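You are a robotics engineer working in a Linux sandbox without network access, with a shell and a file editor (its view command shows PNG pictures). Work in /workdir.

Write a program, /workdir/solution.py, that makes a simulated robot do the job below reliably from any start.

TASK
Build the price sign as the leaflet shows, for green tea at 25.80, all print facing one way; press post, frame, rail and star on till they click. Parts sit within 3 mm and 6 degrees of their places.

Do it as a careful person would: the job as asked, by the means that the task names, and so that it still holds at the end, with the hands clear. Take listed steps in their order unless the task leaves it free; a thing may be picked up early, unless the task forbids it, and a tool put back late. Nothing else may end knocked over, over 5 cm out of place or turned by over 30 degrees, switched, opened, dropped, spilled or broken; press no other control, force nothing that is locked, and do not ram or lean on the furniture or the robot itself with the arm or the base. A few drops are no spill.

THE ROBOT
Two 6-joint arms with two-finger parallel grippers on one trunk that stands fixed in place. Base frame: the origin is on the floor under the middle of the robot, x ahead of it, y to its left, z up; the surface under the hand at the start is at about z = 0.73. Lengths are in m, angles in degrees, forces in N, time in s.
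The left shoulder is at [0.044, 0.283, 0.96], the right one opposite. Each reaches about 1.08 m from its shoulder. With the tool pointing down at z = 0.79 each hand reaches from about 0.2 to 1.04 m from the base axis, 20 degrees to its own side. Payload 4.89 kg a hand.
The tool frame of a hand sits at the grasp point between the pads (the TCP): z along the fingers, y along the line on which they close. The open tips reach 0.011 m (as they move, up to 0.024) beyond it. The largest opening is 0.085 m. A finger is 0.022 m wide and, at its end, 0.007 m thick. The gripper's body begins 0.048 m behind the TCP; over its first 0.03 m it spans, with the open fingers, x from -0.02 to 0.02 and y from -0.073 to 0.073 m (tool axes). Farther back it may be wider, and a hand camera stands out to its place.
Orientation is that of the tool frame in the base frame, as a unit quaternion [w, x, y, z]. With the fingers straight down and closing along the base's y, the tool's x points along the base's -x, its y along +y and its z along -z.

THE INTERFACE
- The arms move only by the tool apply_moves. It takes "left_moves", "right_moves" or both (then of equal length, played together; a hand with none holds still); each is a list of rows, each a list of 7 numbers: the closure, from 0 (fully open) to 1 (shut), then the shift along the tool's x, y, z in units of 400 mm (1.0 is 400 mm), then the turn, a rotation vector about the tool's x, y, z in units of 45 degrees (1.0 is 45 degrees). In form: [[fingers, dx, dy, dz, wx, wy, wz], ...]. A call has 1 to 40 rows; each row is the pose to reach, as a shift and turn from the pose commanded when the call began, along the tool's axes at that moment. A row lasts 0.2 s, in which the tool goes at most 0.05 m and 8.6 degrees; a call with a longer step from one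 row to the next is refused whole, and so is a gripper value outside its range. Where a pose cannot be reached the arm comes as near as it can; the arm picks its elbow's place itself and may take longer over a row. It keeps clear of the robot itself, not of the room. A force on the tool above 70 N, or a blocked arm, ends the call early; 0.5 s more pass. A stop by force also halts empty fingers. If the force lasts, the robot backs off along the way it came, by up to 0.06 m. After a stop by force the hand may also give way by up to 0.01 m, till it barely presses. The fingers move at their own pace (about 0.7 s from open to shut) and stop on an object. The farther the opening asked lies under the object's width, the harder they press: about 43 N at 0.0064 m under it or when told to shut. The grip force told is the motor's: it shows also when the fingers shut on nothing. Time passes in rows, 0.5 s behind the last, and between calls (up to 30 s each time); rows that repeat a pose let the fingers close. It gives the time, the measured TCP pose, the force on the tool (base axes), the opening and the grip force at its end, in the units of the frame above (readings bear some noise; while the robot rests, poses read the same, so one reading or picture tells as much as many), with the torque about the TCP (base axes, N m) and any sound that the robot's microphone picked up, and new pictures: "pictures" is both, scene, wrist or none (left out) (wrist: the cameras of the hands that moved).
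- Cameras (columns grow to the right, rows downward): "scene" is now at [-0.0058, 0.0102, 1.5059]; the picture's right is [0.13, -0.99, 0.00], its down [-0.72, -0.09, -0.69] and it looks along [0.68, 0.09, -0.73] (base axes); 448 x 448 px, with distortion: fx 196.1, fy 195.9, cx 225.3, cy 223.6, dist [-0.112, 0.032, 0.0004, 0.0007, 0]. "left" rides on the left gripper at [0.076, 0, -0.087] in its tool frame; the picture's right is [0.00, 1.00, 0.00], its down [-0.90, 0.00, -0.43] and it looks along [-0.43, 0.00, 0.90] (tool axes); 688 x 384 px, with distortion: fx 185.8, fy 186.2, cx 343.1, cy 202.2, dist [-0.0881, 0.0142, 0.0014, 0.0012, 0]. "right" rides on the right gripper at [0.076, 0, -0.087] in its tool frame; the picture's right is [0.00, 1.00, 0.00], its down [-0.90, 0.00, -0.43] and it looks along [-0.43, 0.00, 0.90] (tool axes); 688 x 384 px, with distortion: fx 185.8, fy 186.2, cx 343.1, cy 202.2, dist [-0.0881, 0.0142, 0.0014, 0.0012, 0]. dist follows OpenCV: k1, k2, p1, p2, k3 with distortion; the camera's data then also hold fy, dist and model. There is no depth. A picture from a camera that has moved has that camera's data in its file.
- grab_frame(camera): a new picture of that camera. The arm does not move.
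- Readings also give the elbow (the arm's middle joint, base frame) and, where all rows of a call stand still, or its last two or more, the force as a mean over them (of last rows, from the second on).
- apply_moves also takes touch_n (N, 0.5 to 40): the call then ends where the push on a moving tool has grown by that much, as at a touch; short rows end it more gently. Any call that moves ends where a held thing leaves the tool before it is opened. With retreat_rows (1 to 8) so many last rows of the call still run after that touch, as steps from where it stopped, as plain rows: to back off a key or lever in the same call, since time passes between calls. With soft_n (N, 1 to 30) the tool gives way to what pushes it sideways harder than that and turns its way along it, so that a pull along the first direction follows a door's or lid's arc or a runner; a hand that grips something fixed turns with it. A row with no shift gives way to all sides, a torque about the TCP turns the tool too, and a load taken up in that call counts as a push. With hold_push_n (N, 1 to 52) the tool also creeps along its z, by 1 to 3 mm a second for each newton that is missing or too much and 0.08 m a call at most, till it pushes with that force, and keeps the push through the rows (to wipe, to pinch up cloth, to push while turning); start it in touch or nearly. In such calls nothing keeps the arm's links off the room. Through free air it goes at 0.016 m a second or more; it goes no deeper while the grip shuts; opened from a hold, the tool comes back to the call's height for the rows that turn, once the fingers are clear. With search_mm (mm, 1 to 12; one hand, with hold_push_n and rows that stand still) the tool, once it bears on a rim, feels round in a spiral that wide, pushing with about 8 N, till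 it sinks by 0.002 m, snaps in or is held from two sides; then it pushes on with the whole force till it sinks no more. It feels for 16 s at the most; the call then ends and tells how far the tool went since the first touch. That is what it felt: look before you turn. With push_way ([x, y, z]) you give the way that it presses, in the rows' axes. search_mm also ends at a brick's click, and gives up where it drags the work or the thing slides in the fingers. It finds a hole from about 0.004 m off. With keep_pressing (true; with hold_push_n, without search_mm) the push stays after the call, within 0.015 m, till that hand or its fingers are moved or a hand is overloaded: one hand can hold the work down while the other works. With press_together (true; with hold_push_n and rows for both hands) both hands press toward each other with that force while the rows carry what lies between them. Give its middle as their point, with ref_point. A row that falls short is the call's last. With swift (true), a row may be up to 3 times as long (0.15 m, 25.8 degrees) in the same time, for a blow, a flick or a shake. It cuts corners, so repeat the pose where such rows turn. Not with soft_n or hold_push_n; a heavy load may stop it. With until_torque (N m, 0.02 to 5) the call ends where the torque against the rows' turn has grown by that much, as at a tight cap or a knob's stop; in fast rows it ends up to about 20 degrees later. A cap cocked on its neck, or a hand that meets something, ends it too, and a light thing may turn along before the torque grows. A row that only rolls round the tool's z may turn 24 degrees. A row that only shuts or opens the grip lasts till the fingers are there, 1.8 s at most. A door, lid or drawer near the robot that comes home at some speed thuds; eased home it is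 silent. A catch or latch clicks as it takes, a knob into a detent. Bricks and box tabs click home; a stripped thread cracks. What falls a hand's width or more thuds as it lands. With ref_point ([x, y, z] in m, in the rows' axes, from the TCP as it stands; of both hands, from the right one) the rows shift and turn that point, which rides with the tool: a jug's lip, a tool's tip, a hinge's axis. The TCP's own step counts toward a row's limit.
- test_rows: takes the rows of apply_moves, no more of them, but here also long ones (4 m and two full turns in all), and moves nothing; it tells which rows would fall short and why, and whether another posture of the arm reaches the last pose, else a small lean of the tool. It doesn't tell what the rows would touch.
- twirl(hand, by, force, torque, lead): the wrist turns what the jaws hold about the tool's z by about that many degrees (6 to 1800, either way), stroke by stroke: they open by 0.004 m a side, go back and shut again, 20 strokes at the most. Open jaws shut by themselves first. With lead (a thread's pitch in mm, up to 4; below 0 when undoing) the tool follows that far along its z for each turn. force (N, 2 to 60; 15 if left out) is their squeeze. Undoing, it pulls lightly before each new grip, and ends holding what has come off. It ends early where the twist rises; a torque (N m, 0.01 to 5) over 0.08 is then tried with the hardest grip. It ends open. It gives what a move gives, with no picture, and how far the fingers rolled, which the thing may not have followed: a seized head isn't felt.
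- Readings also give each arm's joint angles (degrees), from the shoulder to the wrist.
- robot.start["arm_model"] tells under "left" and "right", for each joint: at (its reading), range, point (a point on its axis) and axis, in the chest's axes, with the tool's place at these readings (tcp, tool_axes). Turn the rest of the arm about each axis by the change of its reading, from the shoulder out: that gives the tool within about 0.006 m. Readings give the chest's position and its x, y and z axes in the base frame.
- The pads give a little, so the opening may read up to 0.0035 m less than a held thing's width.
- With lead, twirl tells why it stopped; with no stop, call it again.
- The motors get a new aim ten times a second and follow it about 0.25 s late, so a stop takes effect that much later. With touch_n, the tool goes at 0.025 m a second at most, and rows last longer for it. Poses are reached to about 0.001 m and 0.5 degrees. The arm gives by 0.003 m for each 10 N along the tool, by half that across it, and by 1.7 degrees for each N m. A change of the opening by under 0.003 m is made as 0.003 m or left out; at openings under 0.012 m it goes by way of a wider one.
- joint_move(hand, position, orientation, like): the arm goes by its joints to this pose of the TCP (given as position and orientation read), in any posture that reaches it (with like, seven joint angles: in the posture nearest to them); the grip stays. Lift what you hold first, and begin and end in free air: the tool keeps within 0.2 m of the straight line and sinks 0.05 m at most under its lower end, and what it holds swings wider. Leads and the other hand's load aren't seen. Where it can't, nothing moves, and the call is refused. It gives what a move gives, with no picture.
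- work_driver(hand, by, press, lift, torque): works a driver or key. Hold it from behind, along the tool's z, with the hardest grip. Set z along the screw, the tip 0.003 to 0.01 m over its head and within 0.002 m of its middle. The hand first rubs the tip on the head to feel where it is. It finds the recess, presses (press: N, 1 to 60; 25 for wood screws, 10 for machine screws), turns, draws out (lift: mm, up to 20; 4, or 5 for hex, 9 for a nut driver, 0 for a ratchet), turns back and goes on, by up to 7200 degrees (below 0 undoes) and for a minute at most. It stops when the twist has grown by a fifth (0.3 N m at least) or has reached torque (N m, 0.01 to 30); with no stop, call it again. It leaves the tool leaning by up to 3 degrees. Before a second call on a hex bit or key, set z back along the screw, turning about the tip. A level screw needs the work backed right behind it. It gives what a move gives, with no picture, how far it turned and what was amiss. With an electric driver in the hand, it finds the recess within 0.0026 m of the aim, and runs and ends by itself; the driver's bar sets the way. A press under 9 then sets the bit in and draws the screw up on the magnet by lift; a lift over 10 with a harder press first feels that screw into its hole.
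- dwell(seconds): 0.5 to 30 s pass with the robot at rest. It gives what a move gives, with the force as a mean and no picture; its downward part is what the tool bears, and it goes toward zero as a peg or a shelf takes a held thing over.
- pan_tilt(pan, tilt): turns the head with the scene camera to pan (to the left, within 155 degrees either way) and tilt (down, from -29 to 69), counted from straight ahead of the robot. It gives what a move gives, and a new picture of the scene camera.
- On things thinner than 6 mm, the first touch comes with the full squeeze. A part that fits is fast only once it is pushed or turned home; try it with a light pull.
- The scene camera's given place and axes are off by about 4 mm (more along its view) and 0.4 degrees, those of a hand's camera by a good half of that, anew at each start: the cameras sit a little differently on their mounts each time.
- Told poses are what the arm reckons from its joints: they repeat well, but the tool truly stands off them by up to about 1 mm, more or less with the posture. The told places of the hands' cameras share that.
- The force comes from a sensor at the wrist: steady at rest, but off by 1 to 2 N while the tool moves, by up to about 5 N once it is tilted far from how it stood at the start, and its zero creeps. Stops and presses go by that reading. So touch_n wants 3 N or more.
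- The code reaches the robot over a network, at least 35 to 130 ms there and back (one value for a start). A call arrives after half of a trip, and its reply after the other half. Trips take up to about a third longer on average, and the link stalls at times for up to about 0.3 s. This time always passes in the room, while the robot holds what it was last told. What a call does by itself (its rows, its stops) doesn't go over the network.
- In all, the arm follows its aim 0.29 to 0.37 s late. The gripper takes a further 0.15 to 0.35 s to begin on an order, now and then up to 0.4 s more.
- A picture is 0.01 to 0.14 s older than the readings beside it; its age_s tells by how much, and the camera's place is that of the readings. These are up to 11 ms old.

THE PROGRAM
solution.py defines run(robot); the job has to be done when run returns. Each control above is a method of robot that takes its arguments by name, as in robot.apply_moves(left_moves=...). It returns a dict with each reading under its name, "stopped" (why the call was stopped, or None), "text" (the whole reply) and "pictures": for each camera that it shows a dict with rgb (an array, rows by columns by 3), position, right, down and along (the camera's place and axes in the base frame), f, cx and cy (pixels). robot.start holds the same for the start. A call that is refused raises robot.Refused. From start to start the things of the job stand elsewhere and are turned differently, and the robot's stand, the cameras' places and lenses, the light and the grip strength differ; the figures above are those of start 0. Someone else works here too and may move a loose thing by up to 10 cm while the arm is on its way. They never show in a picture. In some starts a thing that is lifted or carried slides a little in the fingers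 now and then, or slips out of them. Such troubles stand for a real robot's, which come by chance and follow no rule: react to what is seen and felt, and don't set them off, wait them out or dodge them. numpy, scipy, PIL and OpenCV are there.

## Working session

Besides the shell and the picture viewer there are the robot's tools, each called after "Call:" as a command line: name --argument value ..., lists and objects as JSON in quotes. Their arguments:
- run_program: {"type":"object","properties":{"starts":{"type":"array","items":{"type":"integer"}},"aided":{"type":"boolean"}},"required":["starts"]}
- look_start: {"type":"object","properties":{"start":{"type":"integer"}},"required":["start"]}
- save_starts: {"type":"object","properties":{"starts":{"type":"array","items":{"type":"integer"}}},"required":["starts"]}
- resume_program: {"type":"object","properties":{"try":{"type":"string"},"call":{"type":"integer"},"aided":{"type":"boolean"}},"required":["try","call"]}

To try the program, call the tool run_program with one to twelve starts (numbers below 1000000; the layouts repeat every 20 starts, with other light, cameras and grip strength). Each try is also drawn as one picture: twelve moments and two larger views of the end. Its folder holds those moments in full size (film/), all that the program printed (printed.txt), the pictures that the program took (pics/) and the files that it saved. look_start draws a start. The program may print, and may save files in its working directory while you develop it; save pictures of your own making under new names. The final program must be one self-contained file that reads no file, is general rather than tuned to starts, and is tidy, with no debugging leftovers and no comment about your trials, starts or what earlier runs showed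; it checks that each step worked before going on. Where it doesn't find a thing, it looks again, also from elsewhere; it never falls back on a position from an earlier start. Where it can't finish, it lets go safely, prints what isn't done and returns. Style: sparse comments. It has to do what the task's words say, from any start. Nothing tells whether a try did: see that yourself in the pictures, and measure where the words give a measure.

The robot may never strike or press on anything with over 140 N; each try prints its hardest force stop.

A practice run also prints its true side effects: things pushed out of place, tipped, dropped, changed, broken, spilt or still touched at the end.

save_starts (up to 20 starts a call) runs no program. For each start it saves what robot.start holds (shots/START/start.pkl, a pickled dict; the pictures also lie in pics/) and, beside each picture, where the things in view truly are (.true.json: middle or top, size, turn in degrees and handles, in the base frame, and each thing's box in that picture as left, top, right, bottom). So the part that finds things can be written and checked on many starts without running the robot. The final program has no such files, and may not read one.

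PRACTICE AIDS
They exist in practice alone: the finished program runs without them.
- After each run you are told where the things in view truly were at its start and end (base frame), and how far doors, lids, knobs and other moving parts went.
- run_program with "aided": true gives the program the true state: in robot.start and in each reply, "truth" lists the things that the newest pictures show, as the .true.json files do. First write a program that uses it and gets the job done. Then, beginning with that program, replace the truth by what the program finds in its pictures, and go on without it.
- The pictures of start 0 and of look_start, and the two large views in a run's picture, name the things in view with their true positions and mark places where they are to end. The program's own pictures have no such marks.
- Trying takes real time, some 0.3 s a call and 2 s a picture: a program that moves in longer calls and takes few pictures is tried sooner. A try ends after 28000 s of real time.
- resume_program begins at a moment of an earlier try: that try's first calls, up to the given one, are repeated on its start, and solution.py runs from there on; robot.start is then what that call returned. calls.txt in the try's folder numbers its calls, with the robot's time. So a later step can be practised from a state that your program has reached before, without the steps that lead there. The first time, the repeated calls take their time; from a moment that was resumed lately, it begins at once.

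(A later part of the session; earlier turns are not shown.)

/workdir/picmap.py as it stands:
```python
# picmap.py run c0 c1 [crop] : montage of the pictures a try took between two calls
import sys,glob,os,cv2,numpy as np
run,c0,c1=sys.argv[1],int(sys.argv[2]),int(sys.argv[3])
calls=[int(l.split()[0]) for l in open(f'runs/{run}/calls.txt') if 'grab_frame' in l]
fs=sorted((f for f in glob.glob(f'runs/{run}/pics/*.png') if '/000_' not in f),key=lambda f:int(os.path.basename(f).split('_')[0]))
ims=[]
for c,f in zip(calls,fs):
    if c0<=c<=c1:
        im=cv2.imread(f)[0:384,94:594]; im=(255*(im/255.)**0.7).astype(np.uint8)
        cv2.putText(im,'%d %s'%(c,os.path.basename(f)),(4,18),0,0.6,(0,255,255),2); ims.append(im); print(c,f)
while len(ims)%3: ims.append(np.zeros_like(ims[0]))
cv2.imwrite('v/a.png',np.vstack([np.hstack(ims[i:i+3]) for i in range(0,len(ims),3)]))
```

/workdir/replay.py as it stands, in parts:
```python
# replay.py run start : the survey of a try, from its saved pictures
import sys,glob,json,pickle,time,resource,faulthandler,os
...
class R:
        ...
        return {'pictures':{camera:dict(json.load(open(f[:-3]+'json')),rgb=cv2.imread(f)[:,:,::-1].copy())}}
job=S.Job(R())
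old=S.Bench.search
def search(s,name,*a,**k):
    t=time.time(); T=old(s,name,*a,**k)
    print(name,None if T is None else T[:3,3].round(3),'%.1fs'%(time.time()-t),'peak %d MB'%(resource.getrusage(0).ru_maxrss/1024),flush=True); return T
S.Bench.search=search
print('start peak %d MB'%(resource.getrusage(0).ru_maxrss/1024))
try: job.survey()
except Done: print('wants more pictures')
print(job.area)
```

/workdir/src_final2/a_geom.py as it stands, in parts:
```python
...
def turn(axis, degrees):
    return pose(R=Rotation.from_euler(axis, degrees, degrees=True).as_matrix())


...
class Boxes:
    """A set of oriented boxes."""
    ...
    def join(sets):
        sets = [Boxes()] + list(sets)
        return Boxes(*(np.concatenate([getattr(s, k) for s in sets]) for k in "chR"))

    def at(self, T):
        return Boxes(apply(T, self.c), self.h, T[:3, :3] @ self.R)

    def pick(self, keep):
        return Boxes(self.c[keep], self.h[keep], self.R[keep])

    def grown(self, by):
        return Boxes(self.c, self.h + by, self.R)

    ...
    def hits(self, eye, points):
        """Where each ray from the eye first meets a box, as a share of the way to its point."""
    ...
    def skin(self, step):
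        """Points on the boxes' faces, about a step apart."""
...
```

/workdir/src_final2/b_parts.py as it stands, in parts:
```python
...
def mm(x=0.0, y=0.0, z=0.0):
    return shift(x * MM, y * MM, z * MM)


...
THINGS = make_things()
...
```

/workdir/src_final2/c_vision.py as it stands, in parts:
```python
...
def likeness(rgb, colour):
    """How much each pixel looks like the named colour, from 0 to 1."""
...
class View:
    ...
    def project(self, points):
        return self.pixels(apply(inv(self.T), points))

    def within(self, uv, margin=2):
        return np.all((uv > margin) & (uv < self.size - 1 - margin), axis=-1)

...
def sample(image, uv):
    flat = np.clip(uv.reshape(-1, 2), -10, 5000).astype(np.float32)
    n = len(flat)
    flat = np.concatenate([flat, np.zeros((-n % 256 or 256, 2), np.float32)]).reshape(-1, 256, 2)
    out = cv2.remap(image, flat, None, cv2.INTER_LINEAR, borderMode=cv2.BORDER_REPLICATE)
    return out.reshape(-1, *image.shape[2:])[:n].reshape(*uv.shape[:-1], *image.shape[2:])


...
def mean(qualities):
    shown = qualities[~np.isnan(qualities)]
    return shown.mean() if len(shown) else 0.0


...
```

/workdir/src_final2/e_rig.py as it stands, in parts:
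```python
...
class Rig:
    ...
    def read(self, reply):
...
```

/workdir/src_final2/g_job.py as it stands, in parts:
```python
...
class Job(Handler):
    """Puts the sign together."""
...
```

```bash
cd /workdir && cat src/f_bench.py
```

```text
# ---------------------------------------------------------------- finding the things

GLYPHS = {"0": "00000ff03ff83efc3c7c3c3c3c3c3c3c3c3c3c3c3c3c3c3c3c3c3c3c3c7c3e7c3ffc1ff807e00000",
          "2": "03c01ff03ff83ffc7c7c7c7c7c7c387c007c00f800f001e003c007800f001f003f003ffc3ffc3ffc",
          "3": "03c01ff83ffc3f7c3e3c003c007c01fc01f801f8007c003c3c3c3c3c3c7c3e7c1ff80ff000000000",
          "5": "1ff83ffc3ffc3e003c003e003ff03ff83efc1c7c003c003c003c3c3c3c3c3e3c3ffc1ff80ff00000",
          "6": "00000ff01ff83ef83c7c3c383c003c003fe03ff83ffc3cfc3c7c3c3c3c3c3c3c3e7c1ff81ff003c0",
          "8": "00000ff81ff83f7c3e3c3c3c3c7c1efc1ff81ff83f7c3e3c3c3c3c3c3c3c3c7c3efc1ff80ff00000",
          "9": "01801ff03ff83ef83c7c7c7c7c7c7c7c7e7c3ffc3ffc0ffc007c007c3c7c3c783ff83ff00fe00000"}
SEEN, FOUND = 0.3, 0.45


def digit_scores(view, T):
    """How well the front of a tile at T matches each digit."""
    x, z = np.meshgrid((np.arange(48) - 23.5) * 0.75, 34.5 - (np.arange(50) - 24.5))
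    rgb = sample(view.rgb, view.project(apply(T, np.stack([x, np.full_like(x, -3), z], -1) * MM))) + 3
    ink = ramp(rgb[..., 1] / rgb[..., 0], 0.85, 0.2).astype(np.float32)
    scores = []
    for code in GLYPHS.values():
        bits = np.unpackbits(np.frombuffer(bytes.fromhex(code), np.uint8)).reshape(20, 16)
        glyph = cv2.GaussianBlur(np.kron(bits, np.ones((2, 2))).astype(np.float32), (0, 0), 1.0)
        scores.append(cv2.matchTemplate(ink, glyph, cv2.TM_CCOEFF_NORMED).max())
    return np.array(scores)


def print_match(name, T, view, others):
    """Above 0 if a picture shows the print on the front of a part at T, below 0 if it shows none, else 0."""
    points, printed = FRONTS[name]
    points, eye = apply(T, points), view.T[:3, 3]
    uv = view.project(points)
    seen = view.within(uv) & (Boxes.join([others, view.hidden]).hits(eye, points) > 1)
    if unit(points.mean(0) - eye) @ T[:3, 1] < 0.35 or min(seen[printed].mean(), seen[~printed].mean()) < 0.35:
        return 0.0
    tone, printed, if_inverted = np.log(sample(view.rgb, uv[seen]) + 10), printed[seen], printed[::-1][seen]
    tone -= np.median(tone[~printed], axis=0)
    contrast = -tone.mean(1) if name == "yuan" else tone[:, 0] - tone[:, 1] if name in PRICE else np.ptp(tone, axis=1)
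    ink = ramp(contrast, 0.22, 0.5)
    return ink[printed].mean() - 1.5 * np.average(ink[~printed], weights=1 + 3 * if_inverted[~printed]) - 0.12


def arrow_contrast(views, T, others):
    """How much brighter the place of the foot's arrow is than the plate opposite."""
    points = apply(T, np.array([(0, -42, 8.6), (0, 42, 8.6)]) * MM)
    total = 0.0
    for v in views:
        uv = v.project(points)
        if v.within(uv).all() and (Boxes.join([others, v.hidden]).hits(v.T[:3, 3], points) > 1).all():
            total -= np.diff(sample(v.rgb, uv).mean(1))[0]
    return total


def tab_side(T, views, others):
    """The rail's pose T, or the same upside down if the pictures show no red where its tab would be."""

    def missing(T):
        tab, total = THINGS["rail"].solid.pick([1]).grown(-0.002).at(T).skin(0.002), 0.0
        for v in views:
            uv = v.project(tab)
            seen = v.within(uv) & (Boxes.join([others, v.hidden]).hits(v.T[:3, 3], tab) > 1)
            total += np.mean(seen * (1 - likeness(sample(v.rgb, uv), "red")))
        return total

    over = T @ mm(z=15.7) @ turn("x", 180)
    return over if missing(T) > missing(over) + 0.15 else T


def under_edge(points):
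    """The poses in which the white tile, standing on an end or a side, would have these points on its top."""
    x, y = np.linalg.eigh(np.cov(points[:, :2].T))[1][:, 1]
    top = pose(points.mean(0)) @ turn("z", np.degrees(np.arctan2(y, x)))
    return top @ mm(z=-60), top @ mm(30, 0, -17.5) @ turn("y", -90)


class Bench(Rig):
    """Finds the things on the table and keeps track of them."""

    def measure_table(self):
        x, y = np.arange(0.1, 1.3, 0.005), np.arange(-0.9, 1.0, 0.005)
        points = np.stack(np.meshgrid(x, y, [TABLE], indexing="ij"), -1)[:, :, 0]
        scene = self.look("scene")
        top = likeness(sample(scene.rgb, scene.project(points)), "table") > 0.5
        top = cv2.morphologyEx(top.astype(np.uint8), cv2.MORPH_OPEN, np.ones((5, 5)))
        rows, columns = np.flatnonzero(top.sum(1) > 50), np.flatnonzero(top.sum(0) > 30)
        if not len(rows) or not len(columns):
            raise Trouble("the table is not in view")
        self.area = np.array([x[rows[[0, -1]]], y[columns[[0, -1]]]])
        near, far, right, left = self.area.ravel() / MM
        self.room = Boxes.spans([(near - 10, far, right, left, 600, TABLE / MM), (far + 10, far + 300, -900, 900, 0, 2000),
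                                 (0, far, left + 10, left + 300, 0, 2000), (near, far, right - 90, right - 400, 0, 1100)])

    def overview(self, again=0):
        """Pictures of the whole table from both hands."""
        near, middle = self.area[0, 0], self.area[1].mean()
        views = []
        for hand in HANDS:
            s = SIDE[hand]
            for x, y, z, yaw, pitch in ((0.13, 0.22, 1.06, 0, 42), (0.33, 0.3, 1.14, 0, 18), (0.4, 0.22, 1.14, -80, 15)):
                for back in np.arange(0, 0.2, 0.02):
                    eye = (near + x - back, middle + s * (y - 0.08 * again), z)
                    T = aimed(eye, 0, s * (yaw + 25 * again), pitch)
                    if self.arms[hand].solve(T) is not None:
                        views += self.glance(hand, T)
                        break
            self.park(hand)
        return views

    def reaches(self, hand, T):
        try:
            if T is not None:
                self.travel(hand, T)
        except Dropped:
            raise
        except Trouble:
            return False
        return T is not None

    def glance(self, hand, T):
        """A list of the one picture taken from T; empty if the hand cannot get there."""
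        return [self.look(hand)] if self.reaches(hand, T) else []

    def search(self, name, views, area=None, hints=(), thing=None, stances=None, skip=(), loose=False, least=FOUND):
        """Looks for a thing in these pictures: at the hinted poses, in its stances and, if it is loose, in any
        attitude. Gives its pose, or None."""
        thing, skip = thing or THINGS[name], [name, *skip]
        scenery = [(THINGS[n], T) for n, T in self.poses.items() if n not in skip and not self.holder(n)]
        survey = Survey(views, self.area if area is None else area, self.area, scenery)
        guesses = survey.candidates(thing, stances or thing.stances, thing.headings, 6)
        if loose and name not in ("foot", "post"):
            for colour in [*thing.colours] + ["bright", "ivory"] * (name == "yuan"):
                guesses += survey.tumbled(thing, colour, 6)
        if loose and name == "yuan":
            hints = [*hints, *(T for blob in survey.blobs("bright", 0.04) for T in under_edge(blob))]
        centre = lambda T: apply(T, thing.skin.mean(0))
        backing = lambda T: [score for score, G in guesses if np.linalg.norm(centre(G) - centre(T)) < 0.035]
        guesses = [(max(backing(T) + [0.45]), T) for T in hints] + guesses
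        known, found = self.standing(skip), []
        spread = leeway(5, 5, 4, 6, 6, 6) if loose else leeway(8, 8, 3, 2, 2, 5)
        for score, T in guesses:
            T, quality = fit(thing.shape, T, views, spread, known)
            wrong = sum(n == name and np.linalg.norm(centre(T) - place) < 0.015 for n, place in self.mistaken)
            found.append((0.6 * score + better_half(quality), wrong, T))
        self.scores = np.round([f[0] for f in found], 2)  # dev
        found = [(score - 0.2 * wrong, T) for score, wrong, T in found if score > least]
        if not found:
            return None
        T = max(found, key=lambda f: f[0])[1]
        if name == "foot" and arrow_contrast(views, T, Boxes.join([known, thing.solid.pick([1]).at(T)])) < 0:
            T = T @ turn("z", 180)
        return tab_side(T, views, known) if name == "rail" else T

    def survey(self):
        for hand in HANDS:
            self.park(hand)
        self.measure_table()
        names = ["leaflet", "frame", "full rack", "card rack", "rail", "foot", "card", "star", "star rack", "post",
                 "frame rest"]
        views = []
        for again in range(3):
            views += self.overview(again)
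            for name in names:
                hints = [self.poses["card rack"] @ mm(0, 25, 8)] if name == "card" and "card rack" in self.poses else []
                T = None if name in self.poses else self.search(name, views, hints=hints)
                if T is not None:
                    self.poses[name] = T
            if len(self.poses) == len(names):
                return
        missing = [name for name in names if name not in self.poses and name not in ("leaflet", "star rack", "frame rest")]
        if missing:
            raise Trouble("not found on the table: " + ", ".join(missing))

    def middle(self, name):
        return apply(self.poses[name], THINGS[name].skin.mean(0))

    def refit(self, name, views, spread=leeway(5, 5, 3, 2, 2, 4), start=None, ends=True):
        """Sharpens a thing's pose. Gives how well the pictures bear it out, or 0 if one from outside the hand
        that holds it does not."""
        thing, others = THINGS[name], self.standing([name], True)
        T, quality = fit(thing.shape, self.poses[name] if start is None else start, views, spread, others, 10.0, ends)
        level = thing.at_rest(T)
        if level is not None:
            level, steady = fit(thing.shape, level, views, leeway(3, 3, 0.3, 0.2, 0.2, 3), others, 6.0, ends)
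            if mean(steady) > mean(quality) - 0.06:
                T, quality = level, steady
        if mean(quality) < SEEN or any(q < 0.6 * SEEN and v.hand != self.holder(name) for q, v in zip(quality, views)):
            return 0.0
        self.poses[name] = T
        return mean(quality)

    def calibrate(self, hand):
        """Finds how the camera sits on its hand, from pictures of the foot taken all round."""
        s, centre = SIDE[hand], self.middle("foot")
        views = []
        for yaws, pitch in (((-90, -70), 55), ((-150, -130), 30), ((0, -20), 45), ((80, 60, 40), 25)):
            views += self.glance(hand, self.vantage(hand, centre, 0.2, s * np.array(yaws), pitch))
        foot, shape = self.poses["foot"], THINGS["foot"].shape
        items = [(v, shape, lambda x, v=v: inv(v.tool @ MOUNT @ twist(x[6:])) @ foot @ twist(x[:6])) for v in views]
        x, quality = adjust(items, np.r_[leeway(5, 5, 0.05, 0.02, 0.02, 3), leeway(2, 2, 3, 0.25, 0.25, 0.25)],
                            self.standing(["foot"], True), 12.0)
        if len(views) < 3 or not np.all(quality > SEEN):
            return False
        self.mount[hand], self.poses["foot"] = MOUNT @ twist(x[6:]), foot @ twist(x[:6])
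        if arrow_contrast(views, self.poses["foot"], THINGS["foot"].solid.pick([1]).at(foot)) < 0:
            self.poses["foot"] = self.poses["foot"] @ turn("z", 180)
        return True

    def read_tiles(self, again):
        """Tells the tiles in their rack apart by their print."""
        rack = self.poses["full rack"]
        hand, yaw = self.nearest_hand("full rack"), heading(rack) + 90
        views = []
        for x in (-70, 70):
            target = apply(rack @ mm(x, 30, 80), (0, 0, 0))
            views += self.glance(hand, self.vantage(hand, target, 0.2, (yaw, yaw + 15, yaw - 15), 50 - 6 * again))
        if not views or not self.refit("full rack", views):
            return False
        rack = self.poses["full rack"]
        unread = [slot for slot in RACK_SLOTS if slot[3] is None]
        scores = np.array([np.max([digit_scores(v, rack @ mm(*slot[:3])) for v in views], axis=0) for slot in unread])
        slots, digits = linear_sum_assignment(-scores)
        if scores[slots, digits].min() < 0.6:
            return False
        self.slots = {list(GLYPHS)[d]: unread[s] for s, d in zip(slots, digits)}
        self.slots.update({slot[3]: slot for slot in RACK_SLOTS if slot[3]})
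        self.place_rack(self.poses.pop("full rack"))
        return True

    def place_rack(self, T):
        self.poses["tile rack"] = T
        self.poses.update({mark: T @ mm(*slot[:3]) for mark, slot in self.slots.items()})

    def nearest_hand(self, name):
        return "left" if self.middle(name)[1] > 0 else "right"

    def look_round(self, points, distance, count, skip=(), again=0):
        """Pictures of these points from several sides, chosen so that none of them stays hidden."""
        others, options = self.standing(skip), []
        free = [hand for hand in HANDS if not self.held[hand]]
        for hand in free:
            self.fingers(hand, OPEN)
            clearance = self.gauge(hand)
            for yaw in np.arange(0, 360, 20) + 7 * again:
                for pitch, farther in ((18, 0), (35, 0), (48, 0), (62, 0), (18, 0.09), (40, 0.09)):
                    T = aimed(points.mean(0), distance + farther, yaw, pitch)
                    if clearance(T) > 0.018:
                        cost = abs(pitch - (35, 50, 20)[again % 3]) / 250 + farther + 0.1 * self.strain(hand, T)
                        options.append((others.hits((T @ MOUNT)[:3, 3], points) > 1, cost, yaw, hand, T))
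        chosen, wanted = [], np.ones(len(points))
        while options and len(chosen) < count:
            seen, _, yaw, hand, T = max(options, key=lambda o: np.average(o[0], weights=wanted) - o[1])
            chosen.append((hand, self.arms[hand].solve(T)[5], T))
            wanted[seen] *= 0.4
            options = [o for o in options if abs(wrap(o[2] - yaw)) > 55]
        views = []
        for hand, _, T in sorted(chosen, key=lambda c: c[:2]):
            if OTHER[hand] in free:
                self.park(OTHER[hand])
            views += self.glance(hand, T)
        return views

    def look_about(self, centre, skip, again):
        """Pictures of the table round a point."""
        patch = Boxes([(*centre[:2], TABLE + 0.015)], [(0.1, 0.1, 1e-4)]).skin(0.02)
        return self.look_round(patch, 0.3, 4, skip, again)

    def read_print(self, name, views):
        """Turns a part's pose the way round in which its print shows, or else the way that is not ruled out."""
        poses, others = [self.poses[name] @ F for F in THINGS[name].flips], self.standing([name])
        scores = np.array([max((print_match(name, T, v, others) for v in views), key=abs, default=0) for T in poses])
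        second, best = np.sort(scores)[-2:]
        if best > 0.12 and best > second + 0.2:
            self.unread.discard(name)
        self.poses[name] = poses[scores.argmax()]

    def find_rack(self, name, views):
        """Finds a part's rack anew, and takes along what stands in it."""
        rack = RACKS[name]
        before = self.poses[rack]
        tiles = rack == "tile rack"
        thing, riders = (tile_rack(self.slots.values()), self.slots) if tiles else (None, [name])
        T = self.search(rack, views, before[:2, 3:] + [-0.15, 0.15], [before], thing, skip=riders)
        if T is not None:
            self.poses[rack] = T
            if tiles:
                self.place_rack(T)
            self.home[name] = T @ inv(before) @ self.home[name]

    def find_again(self, name, again, seats):
        """Finds a thing that is not where it was: moved, alone or with its rack, or dropped, perhaps into a seat."""
        last, centre, views = self.poses[name], self.middle(name), []
        self.home.setdefault(name, last)
        for sweep, least in enumerate((0.8, 0.7, FOUND)):
            views += self.look_about(centre, [name], again + sweep) if sweep < 2 else self.overview(again % 3)
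            if RACKS.get(name) in self.poses and np.linalg.norm((self.middle(RACKS[name]) - centre)[:2]) < 0.22:
                self.find_rack(name, views)
            hints = [self.home[name], last, *seats]
            T = self.search(name, views, centre[:2, None] + [-0.18, 0.18] if sweep < 2 else None, hints,
                            loose=name != "full rack", least=least)
            if T is not None:
                known = [T @ F for F in THINGS[name].flips for hint in hints if close(T @ F, hint, 0.012, 12)]
                self.poses[name] = known[0] if known else T
                if not known or name in self.stray:
                    self.stray.add(name)
                    self.unread |= {name} & set(FRONTS)
                    self.slots.pop(name, None)
                return
        raise Trouble(f"the {name} is lost")
```

```bash
cd /workdir && sed -n 1,75p src/e_rig.py; sed -n 245,280p src/e_rig.py; cat runs/034_start113/pics/338_left.json
```

```text
# ---------------------------------------------------------------- moving and looking

class Trouble(Exception):
    """A step did not work; it may be tried again."""


class Dropped(Trouble):
    """What a hand held has left it."""


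class SignMoved(Trouble):
    """The sign does not stand where it stood."""


def aimed(target, distance, yaw, pitch):
    """The tool pose whose camera looks at a point: toward this heading, raised by pitch from straight down."""
    T = turn("z", yaw) @ turn("y", 25.5 - pitch) @ DOWN
    return pose(np.array(target) - apply(T @ MOUNT, (0, 0, distance)), T[:3, :3])


def raised(T, by):
    return shift(z=by) @ T


def between(A, B, step, angle):
    """Poses on the straight way from A to B, ending with B."""
    v = untwist(inv(A) @ B)
    n = int(max(np.linalg.norm(v[:3]) / step, np.degrees(np.linalg.norm(v[3:])) / angle)) + 1
    return [A @ twist(v * (k + 1) / n) for k in range(n)]


class Rig:
    """The two arms with their cameras, and what is known of the things round them."""

    def __init__(self, robot):
        self.robot = robot
        start = robot.start
        chest = np.array(start["chest position"])
        self.arms = {h: Arm(start["arm_model"][h], chest, SIDE[h]) for h in HANDS}
        self.tool, self.width, self.force, self.heard = {}, {}, {}, []
        self.read(start)
        self.closure = {h: float(np.clip(1 - self.width[h] / OPEN, 0, 1)) for h in HANDS}
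        self.mount = {h: MOUNT for h in HANDS}
        self.bias = {h: [] for h in HANDS}
        self.tints = {}
        self.held = {h: None for h in HANDS}
        self.poses, self.home, self.slots, self.built = {}, {}, {}, []
        self.stray, self.unread, self.mistaken, self.missed, self.doubts = set(), set(), [], [], []
        self.room = Boxes([(0.6, 0, TABLE - 0.05)], [(0.5, 0.7, 0.05)])

    def read(self, reply):
        for h in HANDS:
            if h + "_position" in reply:
                w, x, y, z = reply[h + "_orientation"]
                self.tool[h] = pose(reply[h + "_position"], Rotation.from_quat([x, y, z, w]).as_matrix())
                self.width[h] = reply[h + "_width"]
                self.force[h] = np.array(reply[h + "_contact_force"])
        self.heard.append(str(reply.get("heard") or ""))
        self.reply = reply

    # ---- what is where

    def hand_at(self, hand):
        return hand_boxes(self.width[hand]).at(self.tool[hand])

    def holder(self, name):
        return next((hand for hand, load in self.held.items() if load and load[0] == name), None)

    def carried(self, hand):
        return self.tool[hand] @ inv(self.held[hand][1])

    def standing(self, skip=(), exact=False):
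        """The boxes of all things that no hand holds."""
        goal = shift(0.4, 0.4 * SIDE[hand], 1.08) @ DOWN
        if apart(self.tool[hand], goal)[0] > 0.02:
            self.follow(hand, self.route(hand, goal) or [])

    # ---- looking

    def look(self, camera):
        picture = self.robot.grab_frame(camera=camera)["pictures"][camera]
        return self.view(camera, picture)

    def view(self, camera, picture):
        u, _, vt = np.linalg.svd(np.array([picture["right"], picture["down"], picture["along"]]).T)
        T, tool = pose(picture["position"], u @ vt), None
        if camera in HANDS:
            tool = T @ inv(MOUNT)
            self.bias[camera].append(self.tool[camera][:3, 3] - tool[:3, 3])
            tool[:3, 3] += np.median(self.bias[camera], axis=0)
            T = tool @ self.mount[camera]
        tints = self.tints.setdefault(camera, [])
        tint = table_tint(picture["rgb"])
        if tint is not None:
            tints.append(tint)
        hidden = Boxes.join(self.hand_at(h) for h in HANDS)
        return View(picture, T, camera, tool, hidden, np.median(tints, axis=0) if tints else 1.0)

    def vantage(self, hand, target, distance, yaws, pitch, beside=None):
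        """The clear tool pose that looks at the target from the first of these headings that has one."""
        clearance = self.gauge(hand, OPEN, beside=beside)
        for extra in (0.0, 0.03, 0.06, 0.1):
            for yaw in yaws:
                T = aimed(target, distance + extra, yaw, pitch)
                if clearance(T) > 0.015:
                    return T
        return None
{"position": [0.4813, 0.2323, 0.9215], "right": [-0.1106, 0.9939, -0.0042], "down": [0.7849, 0.09, 0.613], "along": [0.6096, 0.0645, -0.7901], "f": 185.8, "cx": 343.1, "cy": 202.2, "fy": 186.2, "dist": [-0.0881, 0.0142, 0.0014, 0.0012, 0], "model": "radial", "age_s": 0.101}
```

```bash
cd /workdir && python3 picmap.py 034_start113 440 482; cat > t28.py <<'E'
import sys,re
s=open('replay.py').read()
s=s.replace("job=S.Job(R())","""job=S.Job(R())
o=S.tab_side
def ts(T,views,others):
    over = T @ S.mm(z=15.7) @ S.turn('x', 180)
    for P in (T,over):
        tab=S.THINGS['rail'].solid.pick([1]).grown(-0.002).at(P).skin(0.002); out=[]
        for v in views:
            uv=v.project(tab); seen=v.within(uv)&(S.Boxes.join([others,v.hidden]).hits(v.T[:3,3],tab)>1)
            out.append((round(float(seen.mean()),2),round(float(np.mean(seen*(1-S.likeness(S.sample(v.rgb,uv),'red')))),2)))
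        print('tab',P[:3,3].round(4),P[2,2].round(3),out)
    return o(T,views,others)
S.tab_side=ts""")
exec(s)
E
ls shots | tr '\n' ' '; python3 t28.py 034_start113 13
```

```text
442 runs/034_start113/pics/489_left.png
444 runs/034_start113/pics/491_left.png
447 runs/034_start113/pics/494_right.png
449 runs/034_start113/pics/496_right.png
452 runs/034_start113/pics/500_left.png
455 runs/034_start113/pics/503_right.png
459 runs/034_start113/pics/507_left.png
466 runs/034_start113/pics/514_left.png
467 runs/034_start113/pics/515_right.png
470 runs/034_start113/pics/518_left.png
471 runs/034_start113/pics/519_right.png
479 runs/034_start113/pics/528_left.png
480 runs/034_start113/pics/529_right.png
0 1 10 103 11 12 13 14 15 16 17 18 19 2 20 21 22 23 24 25 26 27 28 29 3 30 31 32 33 34 35 36 37 38 39 4 5 6 7 8 9 start peak 102 MB
leaflet [ 0.908 -0.078  0.732] 1.0s peak 170 MB
frame [0.846 0.289 0.738] 7.2s peak 189 MB
full rack [ 0.691 -0.285  0.728] 3.1s peak 190 MB
card rack [0.716 0.277 0.729] 1.6s peak 190 MB
tab [0.6246 0.2463 0.7295] 1.0 [(1.0, 0.0), (1.0, 0.21), (1.0, 0.0), (1.0, 0.0), (1.0, 0.0), (0.0, 0.0)]
tab [0.6248 0.2461 0.7452] -1.0 [(1.0, 0.0), (1.0, 0.02), (1.0, 0.0), (1.0, 0.0), (1.0, 0.0), (0.0, 0.0)]
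rail [0.625 0.246 0.745] 0.9s peak 190 MB
foot [0.78  0.027 0.726] 1.4s peak 190 MB
card [0.743 0.279 0.735] 1.0s peak 190 MB
star [ 0.841 -0.339  0.74 ] 1.2s peak 190 MB
star rack [ 0.842 -0.303  0.725] 1.0s peak 190 MB
post [ 0.641 -0.016  0.736] 5.1s peak 207 MB
frame rest [0.844 0.283 0.733] 1.0s peak 207 MB
[[ 0.325  1.14 ]
 [-0.64   0.58 ]]
```

View /workdir/v/a.png

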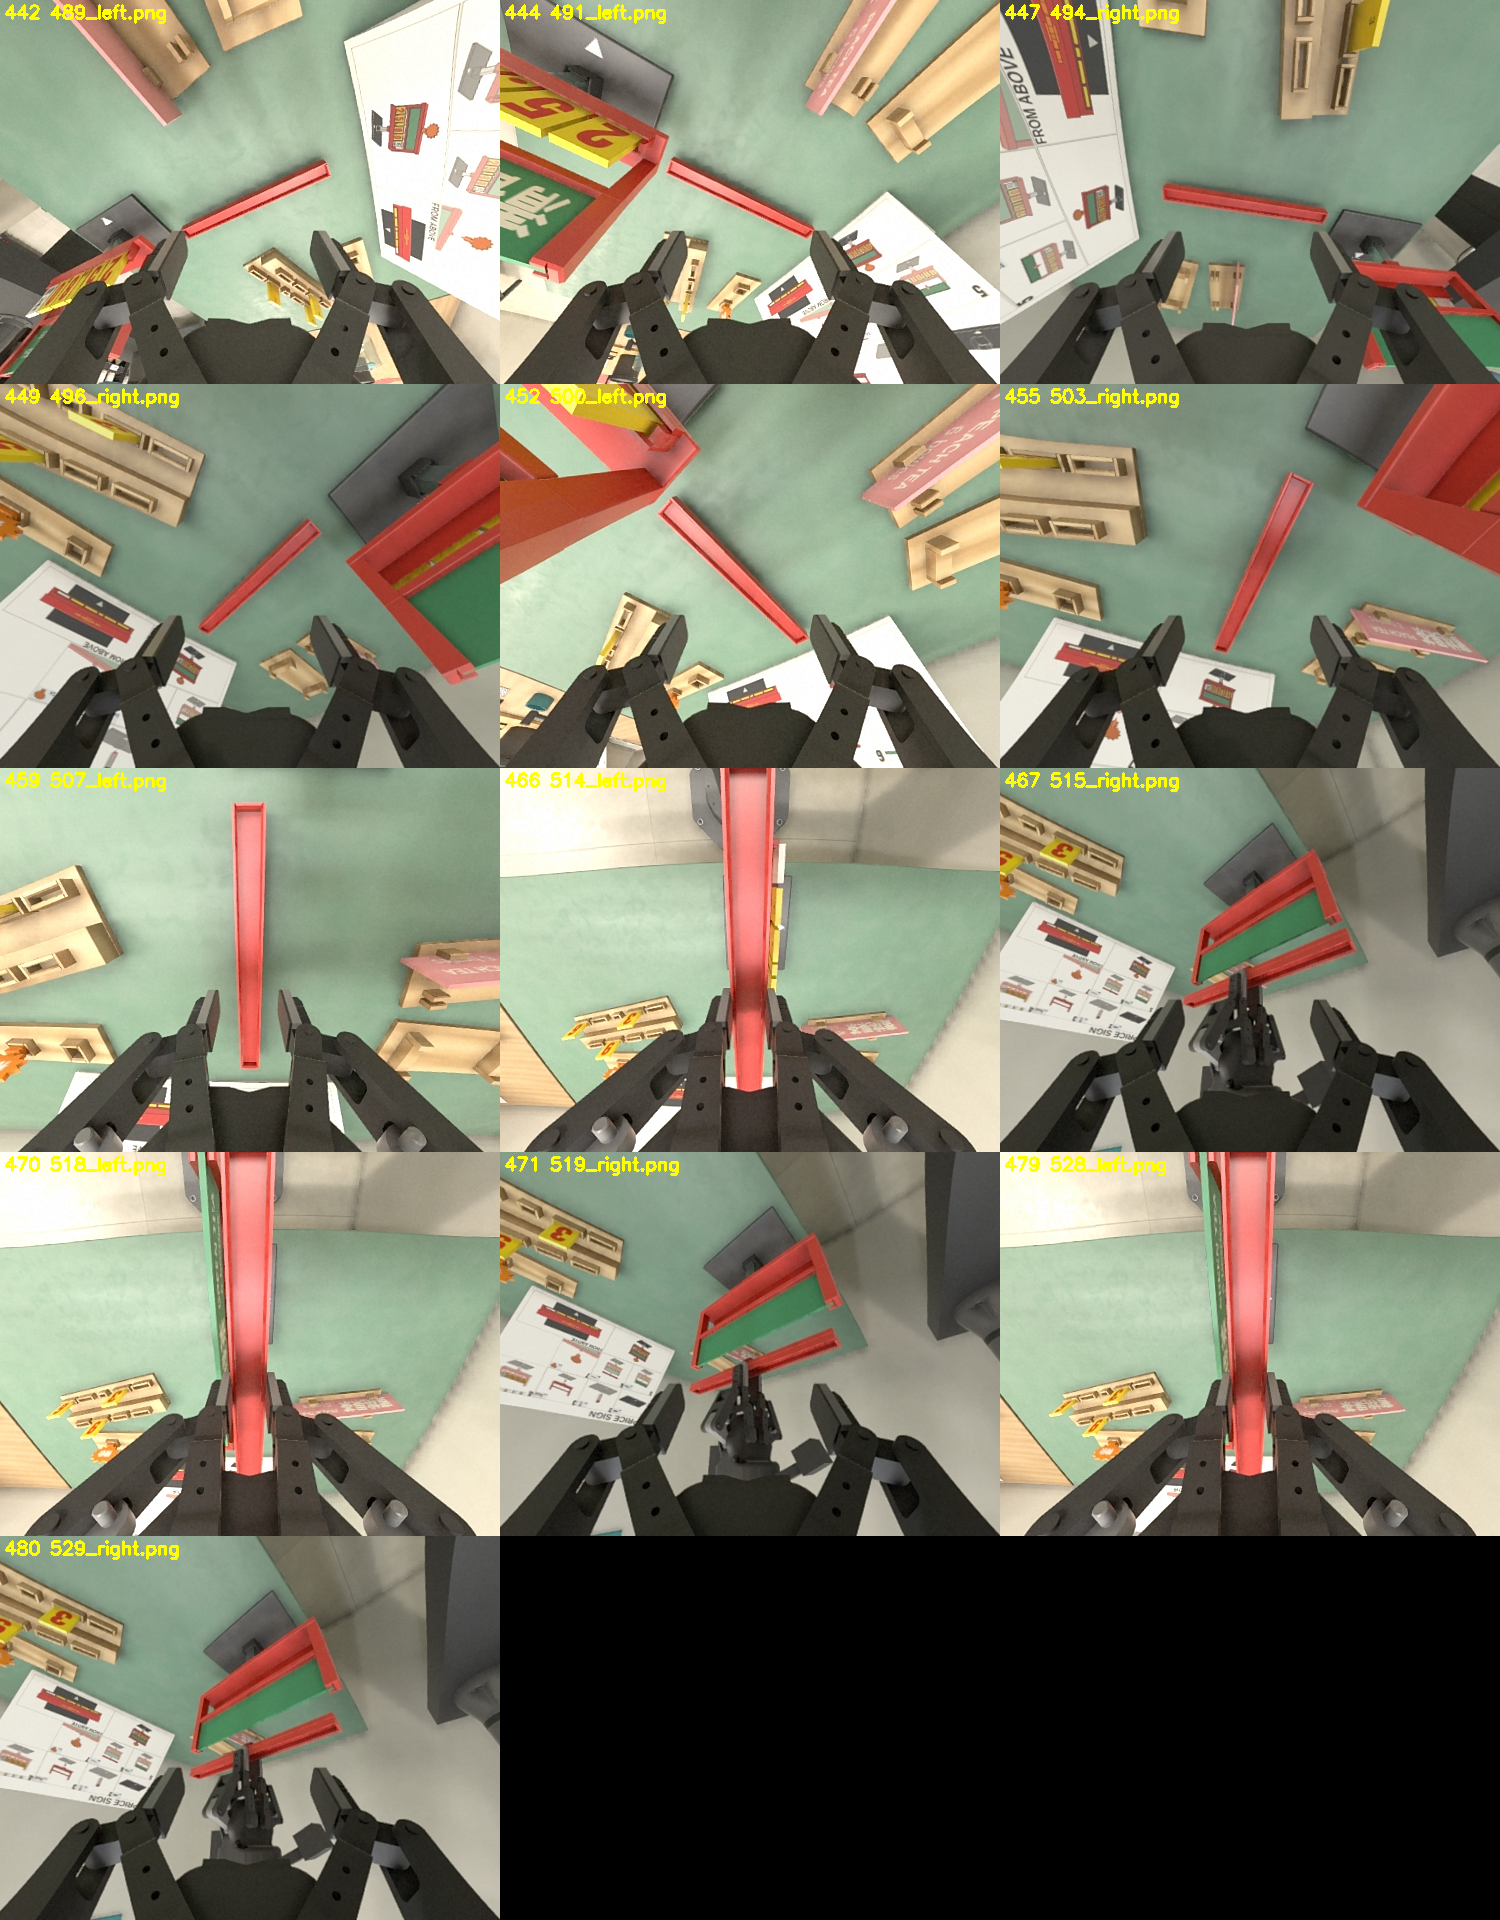

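```bash
cd /workdir && cat dbg.py | head -120; grep -l "refit rail" runs/*/log.txt | wc -l; grep -h "refit rail" runs/0[12]*/log.txt | awk '{ if ($0 !~ /lean [0-2]\.[0-9] /) print }' | head -40; grep -l -E "refit rail.*lean ([3-9]|[0-9][0-9]+)\." runs/*/log.txt
```

```text
# ================= development only =================
import pickle as _pk, time as _tm, base64 as _b64, zlib as _zl, traceback as _tb
np.set_printoptions(precision=2, suppress=True, linewidth=200)
def lean(T): return np.degrees(np.arccos(np.clip(T[2, 2], -1, 1)))
_D = dict(n=0, calls=0, job=None, t0=_tm.time(), truth={})
_NAMES={'foot':'sign foot','post':'sign post','frame':'sign frame','rail':'top rail','card':'green tea card','star':'orange star','full rack':'tile rack','tile rack':'tile rack','star rack':'post rack','card rack':'card rack','frame rest':'frame rest',
 '2':'figure two tile','5':'figure five tile','8':'figure eight tile','0':'figure zero tile','3':'figure three tile','6':'figure six tile','9':'figure nine tile','.':'point tile','yuan':'white currency tile'}
def LOG(*a):
    with open('log.txt', 'a') as f: print('[%d]' % _D['calls'], *a, file=f)
def _six(T): return untwist(T) * np.r_[[1e3] * 3, [57.3] * 3]
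def _state(j): return {k: v for k, v in vars(j).items() if k not in ('robot', 'arms', 'reply', 'heard', 'room')} | {'room': vars(j.room)}
def _plain(o):
    if isinstance(o, View): return ('View', getattr(o, 'n', -1))
    return o
class _Robot:
    def __init__(s, r): s.r, s.start, s.Refused = r, r.start, r.Refused
    def __getattr__(s, k):
        def call(**kw):
            _D['calls'] += 1
            try: out = getattr(s.r, k)(**kw)
            except s.Refused as e:
                LOG('REFUSED', k, e); raise
            for t in out.get('truth') or []:
                if isinstance(t, dict):
                    o = _D['truth'].get(t['name'])
                    if o and np.abs(np.array(o['centre']) - t['centre']).max() > 0.004 and t['name'] not in [_NAMES[h[0]] for h in _D['job'].held.values() if h]:
                        LOG('TRUTH moved', t['name'], o['centre'], o['yaw'], '->', t['centre'], t['yaw'], t['tilt'])
                    _D['truth'][t['name']] = t
            extra = {a: b for a, b in out.items() if 'hear' in a and b}
            if (out.get('stopped') and 'as was asked' not in out['stopped']) or any(extra.values()) or 'short' in out['text'] or 'search_mm' in kw:
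                LOG('   reply', {a: b for a, b in kw.items() if 'moves' not in a}, out['stopped'], [l for l in out['text'].split('\n') if l.split(':')[0] not in out][:3], extra)
            _D['last'] = out; _D['ws'] = _D.get('ws', [])[-3:] + [(out.get('left_width'), out.get('right_width'))]
            return out
        return call
def _wrap(cls, name, after=None, before=None):
    old = getattr(cls, name)
    def new(self, *a, **k):
        if before: before(self, *a, **k)
        try: r = old(self, *a, **k)
        except Trouble as e:
            LOG('TROUBLE in', name, e, *([_D['ws'][:3]] if name == 'pinch' else [])); raise
        if after: after(self, r, *a, **k)
        return r
    setattr(cls, name, new)
def _view(self, v, camera, picture):
    v.n = _D['n']; _D['n'] += 1
    d = dict(vars(v), hidden=vars(v.hidden), rgb=None, raw=cv2.imencode('.png', picture['rgb'])[1], gains=np.median(self.tints[camera], axis=0) if self.tints[camera] else 1.0,
             poses=dict(self.poses), held=dict(self.held), tools=dict(self.tool), call=_D['calls'])
    with open('views.pkl', 'ab') as f: _pk.dump(d, f)
_wrap(Rig, 'view', _view)
_adjust = adjust
def adjust(items, *a, **k):
    x, q = _adjust(items, *a, **k)
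    names = [next((n for n, t in THINGS.items() if t.shape is s), '?') for _, s, _ in items]
    if not _D.get('quiet'):
        LOG('  fit', ' '.join('%s@%d:%.2f' % (n, v.n, k) for n, (v, _, _), k in zip(names, items, q)), *(np.round(c * np.r_[[1e3] * 3, [57.3] * 3], 1) for c in x.reshape(-1, 6)))
    with open('fits.pkl', 'ab') as f: _pk.dump([(v.n, n, g(0 * x), g(x)) for n, (v, _, g) in zip(names, items)], f)
    _D['q'] = q
    return x, q
def _where(j, name, T=None):
    if T is None and name not in j.poses: return 'none'
    T = j.poses[name] if T is None else T; b = THINGS[name].solid; c = apply(T, ((b.c - b.h).min(0) + (b.c + b.h).max(0)) / 2)
    t = _D['truth'].get(_NAMES.get(name))
    return '%s yaw %.1f lean %.1f' % (np.round(c * 1e3, 1), heading(T), lean(T)) + (' truth %s %s' % (t['centre'], t['yaw']) if t else '')
_wrap(Bench, 'search', lambda s, r, name, *a, **k: (_D.update(quiet=0), LOG('search', name, getattr(s, 'scores', ''), _where(s, name, r) if r is not None else None)), lambda s, *a, **k: _D.update(quiet=1))
_wrap(Bench, 'refit', lambda s, r, name, *a, **k: LOG('refit', name, '%.2f' % r, _where(s, name)))
_wrap(Bench, 'calibrate', lambda s, r, h: LOG('calibrate', h, r, _where(s, 'foot')))
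_wrap(Bench, 'read_tiles', lambda s, r, h: LOG('read', r, [(m, np.round(s.poses[m][:2, 3], 2)) for m in PRICE if m in s.poses]))
_wrap(Job, 'pinch', lambda s, r, name, hand, g, w, *a, **k: LOG('took', name, hand, 'cost %.2f open %.0f' % (g.cost, w * 1e3), 'width %.1f' % (s.width[hand] * 1e3), s.force[hand]))
for _n in 'travel insert close_up pick_up show_print hand_over measure meet find_again find_sign set_foot sort_tiles'.split(): _wrap(Job, _n)
_wrap(Job, 'shows', lambda s, r, name, *a: LOG('shows', name, r, _where(s, name)))
_wrap(Job, 'meet', lambda s, r, hand, *a: LOG('met', hand, r, 'tool', s.tool[hand][:3, 3], 'z', s.tool[hand][:3, 2]))
_wrap(Job, 'hand_over', lambda s, r, hand, *a: LOG('handed over to', r, s.width))
_wrap(Job, 'read_print', lambda s, r, name, views: LOG('print', name, name not in s.unread, [np.round([print_match(name, s.poses[name] @ F, v, s.standing([name])) for v in views], 2) for F in THINGS[name].flips]))
_wrap(Job, 'find_again', lambda s, r, name, *a: LOG('found again', name, 'stray' if name in s.stray else 'known', _where(s, name)))
def _save(j, tag):
    LOG('=====', tag, 'robot t', j.reply.get('time'), 'real %.0f' % (_tm.time() - _D['t0']))
    _pk.dump((_D['calls'], _D['n'], _state(j)), open('state_%s.pkl' % tag, 'wb'))
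_wrap(Job, 'mount_part', None, lambda s, step, again: _save(s, step.name + ('_%d' % again if again else '')))
def _note(self, what, step, hand, goal):
    LOG(what, step.name, 'off goal', (self.tool[hand][:3, 3] - goal[:3, 3]) * 1e3, 'force', self.force[hand], 'width %.1f' % (self.width[hand] * 1e3), bool(self.reply['stopped']))
Job.note = _note
Job.note2 = lambda s, name, T, views: LOG('final', name, [np.round(np.sort(digit_scores(v, T))[-2:], 2) if name in GLYPHS else round(float(print_match(name, T, v, s.standing([name], True))), 2) for v in views])
_prepare = Job.prepare
Job.prepare = lambda s: None if s.poses else _prepare(s)
# forced troubles, to practise the fallbacks
_aligner = Job.aligner
def _offaligner(self, step, hand):
    align = _aligner(self, step, hand)
    if 'offset:' + step.name not in FORCE: return align
    def off():
        r = align(); n, g = self.held[hand]; self.held[hand] = (n, mm(2.5, 3.2) @ g); return r
    return off
Job.aligner = _offaligner
_press = Job.press_home
def _nopress(self, hand, forces):
    if self.held[hand] and 'nopress:' + self.held[hand][0] in FORCE: return
    _press(self, hand, forces)
Job.press_home = _nopress
_wrap(Job, 'press_on_top', lambda s, r, name: LOG('pressed on top', name, s.clicked()))
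_wrap(Job, 'nudge', lambda s, r, name: LOG('nudged', name, s.tool['left'][:3, 3], s.tool['right'][:3, 3]))
_wrap(Job, 'put_away', lambda s, r, *a: LOG('put away'))
_insert = Job.insert
def _shiftinsert(self, step, hand, again):
    if 'shift:' + step.name in FORCE:
        FORCE.remove('shift:' + step.name); c = pose(self.middle('foot')); LOG('FORCED shift')
        for n in self.built: self.poses[n] = mm(25, -45) @ c @ turn('z', 12) @ inv(c) @ self.poses[n]
    if 'stuck:' + step.name in FORCE and again < 3: raise Trouble('forced')
    return _insert(self, step, hand, again)
Job.insert = _shiftinsert
def _restore(j):
    if not RESUME: return False
    _D['calls'], _D['n'], st = _pk.loads(_zl.decompress(_b64.b64decode(RESUME)))
    room = st.pop('room'); vars(j).update(st); vars(j.room).update(room); j.read(j.robot.start)
    return True
_init = Rig.__init__
def _newinit(self, robot):
    _init(self, _Robot(robot)); _D['job'] = self; _restore(self)
72
[571] refit rail 0.89 [496.5 265.8 741.6] yaw -90.6 lean 90.0 truth [0.496, 0.265, 0.742] -90.0
[574] refit rail 0.84 [496.2 265.9 741.8] yaw -90.5 lean 90.0 truth [0.496, 0.265, 0.742] -90.0
[583] refit rail 0.81 [658.4  -3.8 984.3] yaw -166.5 lean 38.8 truth [0.659, -0.003, 0.985] -166.0
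[585] refit rail 0.84 [658.3  -3.8 984.3] yaw -166.4 lean 39.0 truth [0.659, -0.004, 0.985] -166.0
[610] refit rail 0.82 [ 447.5 -142.4  748.3] yaw 51.2 lean 93.0 truth [0.447, -0.142, 0.748] 51.0
[613] refit rail 0.82 [ 447.4 -142.4  748.3] yaw 51.3 lean 93.1 truth [0.447, -0.142, 0.748] 51.0
[623] refit rail 0.80 [656.3   1.9 891.4] yaw 59.0 lean 68.0 truth [0.657, 0.002, 0.891] 59.0
[625] refit rail 0.80 [656.7   2.4 891.5] yaw 58.9 lean 68.7 truth [0.657, 0.002, 0.891] 59.0
[598] refit rail 0.71 [428.5  51.1 753.3] yaw -1.4 lean 91.0 truth [0.429, 0.039, 0.753] 178.0
[602] refit rail 0.65 [429.1  50.6 752.5] yaw -2.0 lean 90.7 truth [0.429, 0.039, 0.753] 178.0
[612] refit rail 0.73 [ 715.7   -3.4 1074.7] yaw -166.2 lean 37.5 truth [0.713, 0.004, 1.066] 14.0
[614] refit rail 0.78 [ 714.8   -3.9 1075.4] yaw -166.1 lean 34.9 truth [0.713, 0.004, 1.066] 14.0
[345] refit rail 0.93 [571.5 392.2 743.5] yaw -90.2 lean 0.0
[348] refit rail 0.86 [571.2 392.  743.6] yaw -90.0 lean 0.1
[310] refit rail 0.93 [466.9 339.5 743.5] yaw -96.5 lean 0.0
[313] refit rail 0.84 [467.2 339.2 743.4] yaw -96.5 lean 0.0
[386] refit rail 0.82 [565.9 285.1 743.5] yaw -95.4 lean 0.0
[389] refit rail 0.80 [565.8 285.4 743.5] yaw -95.5 lean 0.0
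[326] refit rail 0.89 [576.  391.8 743.4] yaw -84.2 lean 0.0
[329] refit rail 0.90 [576.3 391.7 743.4] yaw -84.1 lean 0.1
[374] refit rail 0.87 [573.5 366.  743.5] yaw -90.8 lean 0.0
[377] refit rail 0.84 [573.2 365.9 743.6] yaw -90.7 lean 0.1
[355] refit rail 0.93 [615.  314.4 743.4] yaw -94.5 lean 0.0
[358] refit rail 0.88 [615.7 314.1 743.2] yaw -94.5 lean 0.0
[377] refit rail 0.95 [615.1 313.4 743.5] yaw -94.4 lean 0.0
[380] refit rail 0.86 [615.6 313.6 743.3] yaw -94.4 lean 0.0
[296] refit rail 0.86 [513.8 314.2 743.5] yaw -90.8 lean 0.0
[299] refit rail 0.85 [513.9 314.3 743.5] yaw -90.8 lean 0.0
[291] refit rail 0.94 [568.  299.2 743.4] yaw -86.9 lean 0.0
[294] refit rail 0.81 [568.1 299.3 743.3] yaw -86.9 lean 0.0
[359] refit rail 0.93 [465.6 365.5 743.5] yaw -91.1 lean 0.0
[362] refit rail 0.89 [465.5 365.7 743.6] yaw -91.2 lean 0.0
[468] refit rail 0.92 [463.8 279.4 743.5] yaw -91.0 lean 0.0
[471] refit rail 0.88 [464.4 278.7 743.3] yaw -91.0 lean 0.0
[290] refit rail 0.89 [518.2 299.1 743.5] yaw -94.0 lean 0.0
[293] refit rail 0.90 [518.1 298.9 743.5] yaw -93.9 lean 0.1
[395] refit rail 0.95 [523.6 293.4 743.5] yaw -86.2 lean 0.0
[398] refit rail 0.81 [523.7 293.9 743.5] yaw -86.3 lean 0.0
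[293] refit rail 0.94 [473.4 177.8 743.5] yaw -85.4 lean 0.0
[296] refit rail 0.82 [473.7 178.3 743.5] yaw -85.4 lean 0.0
runs/016_start16/log.txt
runs/017_start9/log.txt
runs/019_start22/log.txt
runs/023_start60/log.txt
runs/023_start62/log.txt
runs/023_start67/log.txt
runs/023_start69/log.txt
runs/023_start74/log.txt
runs/025_start87/log.txt
runs/025_start89/log.txt
runs/026_start64/log.txt
runs/026_start72/log.txt
```

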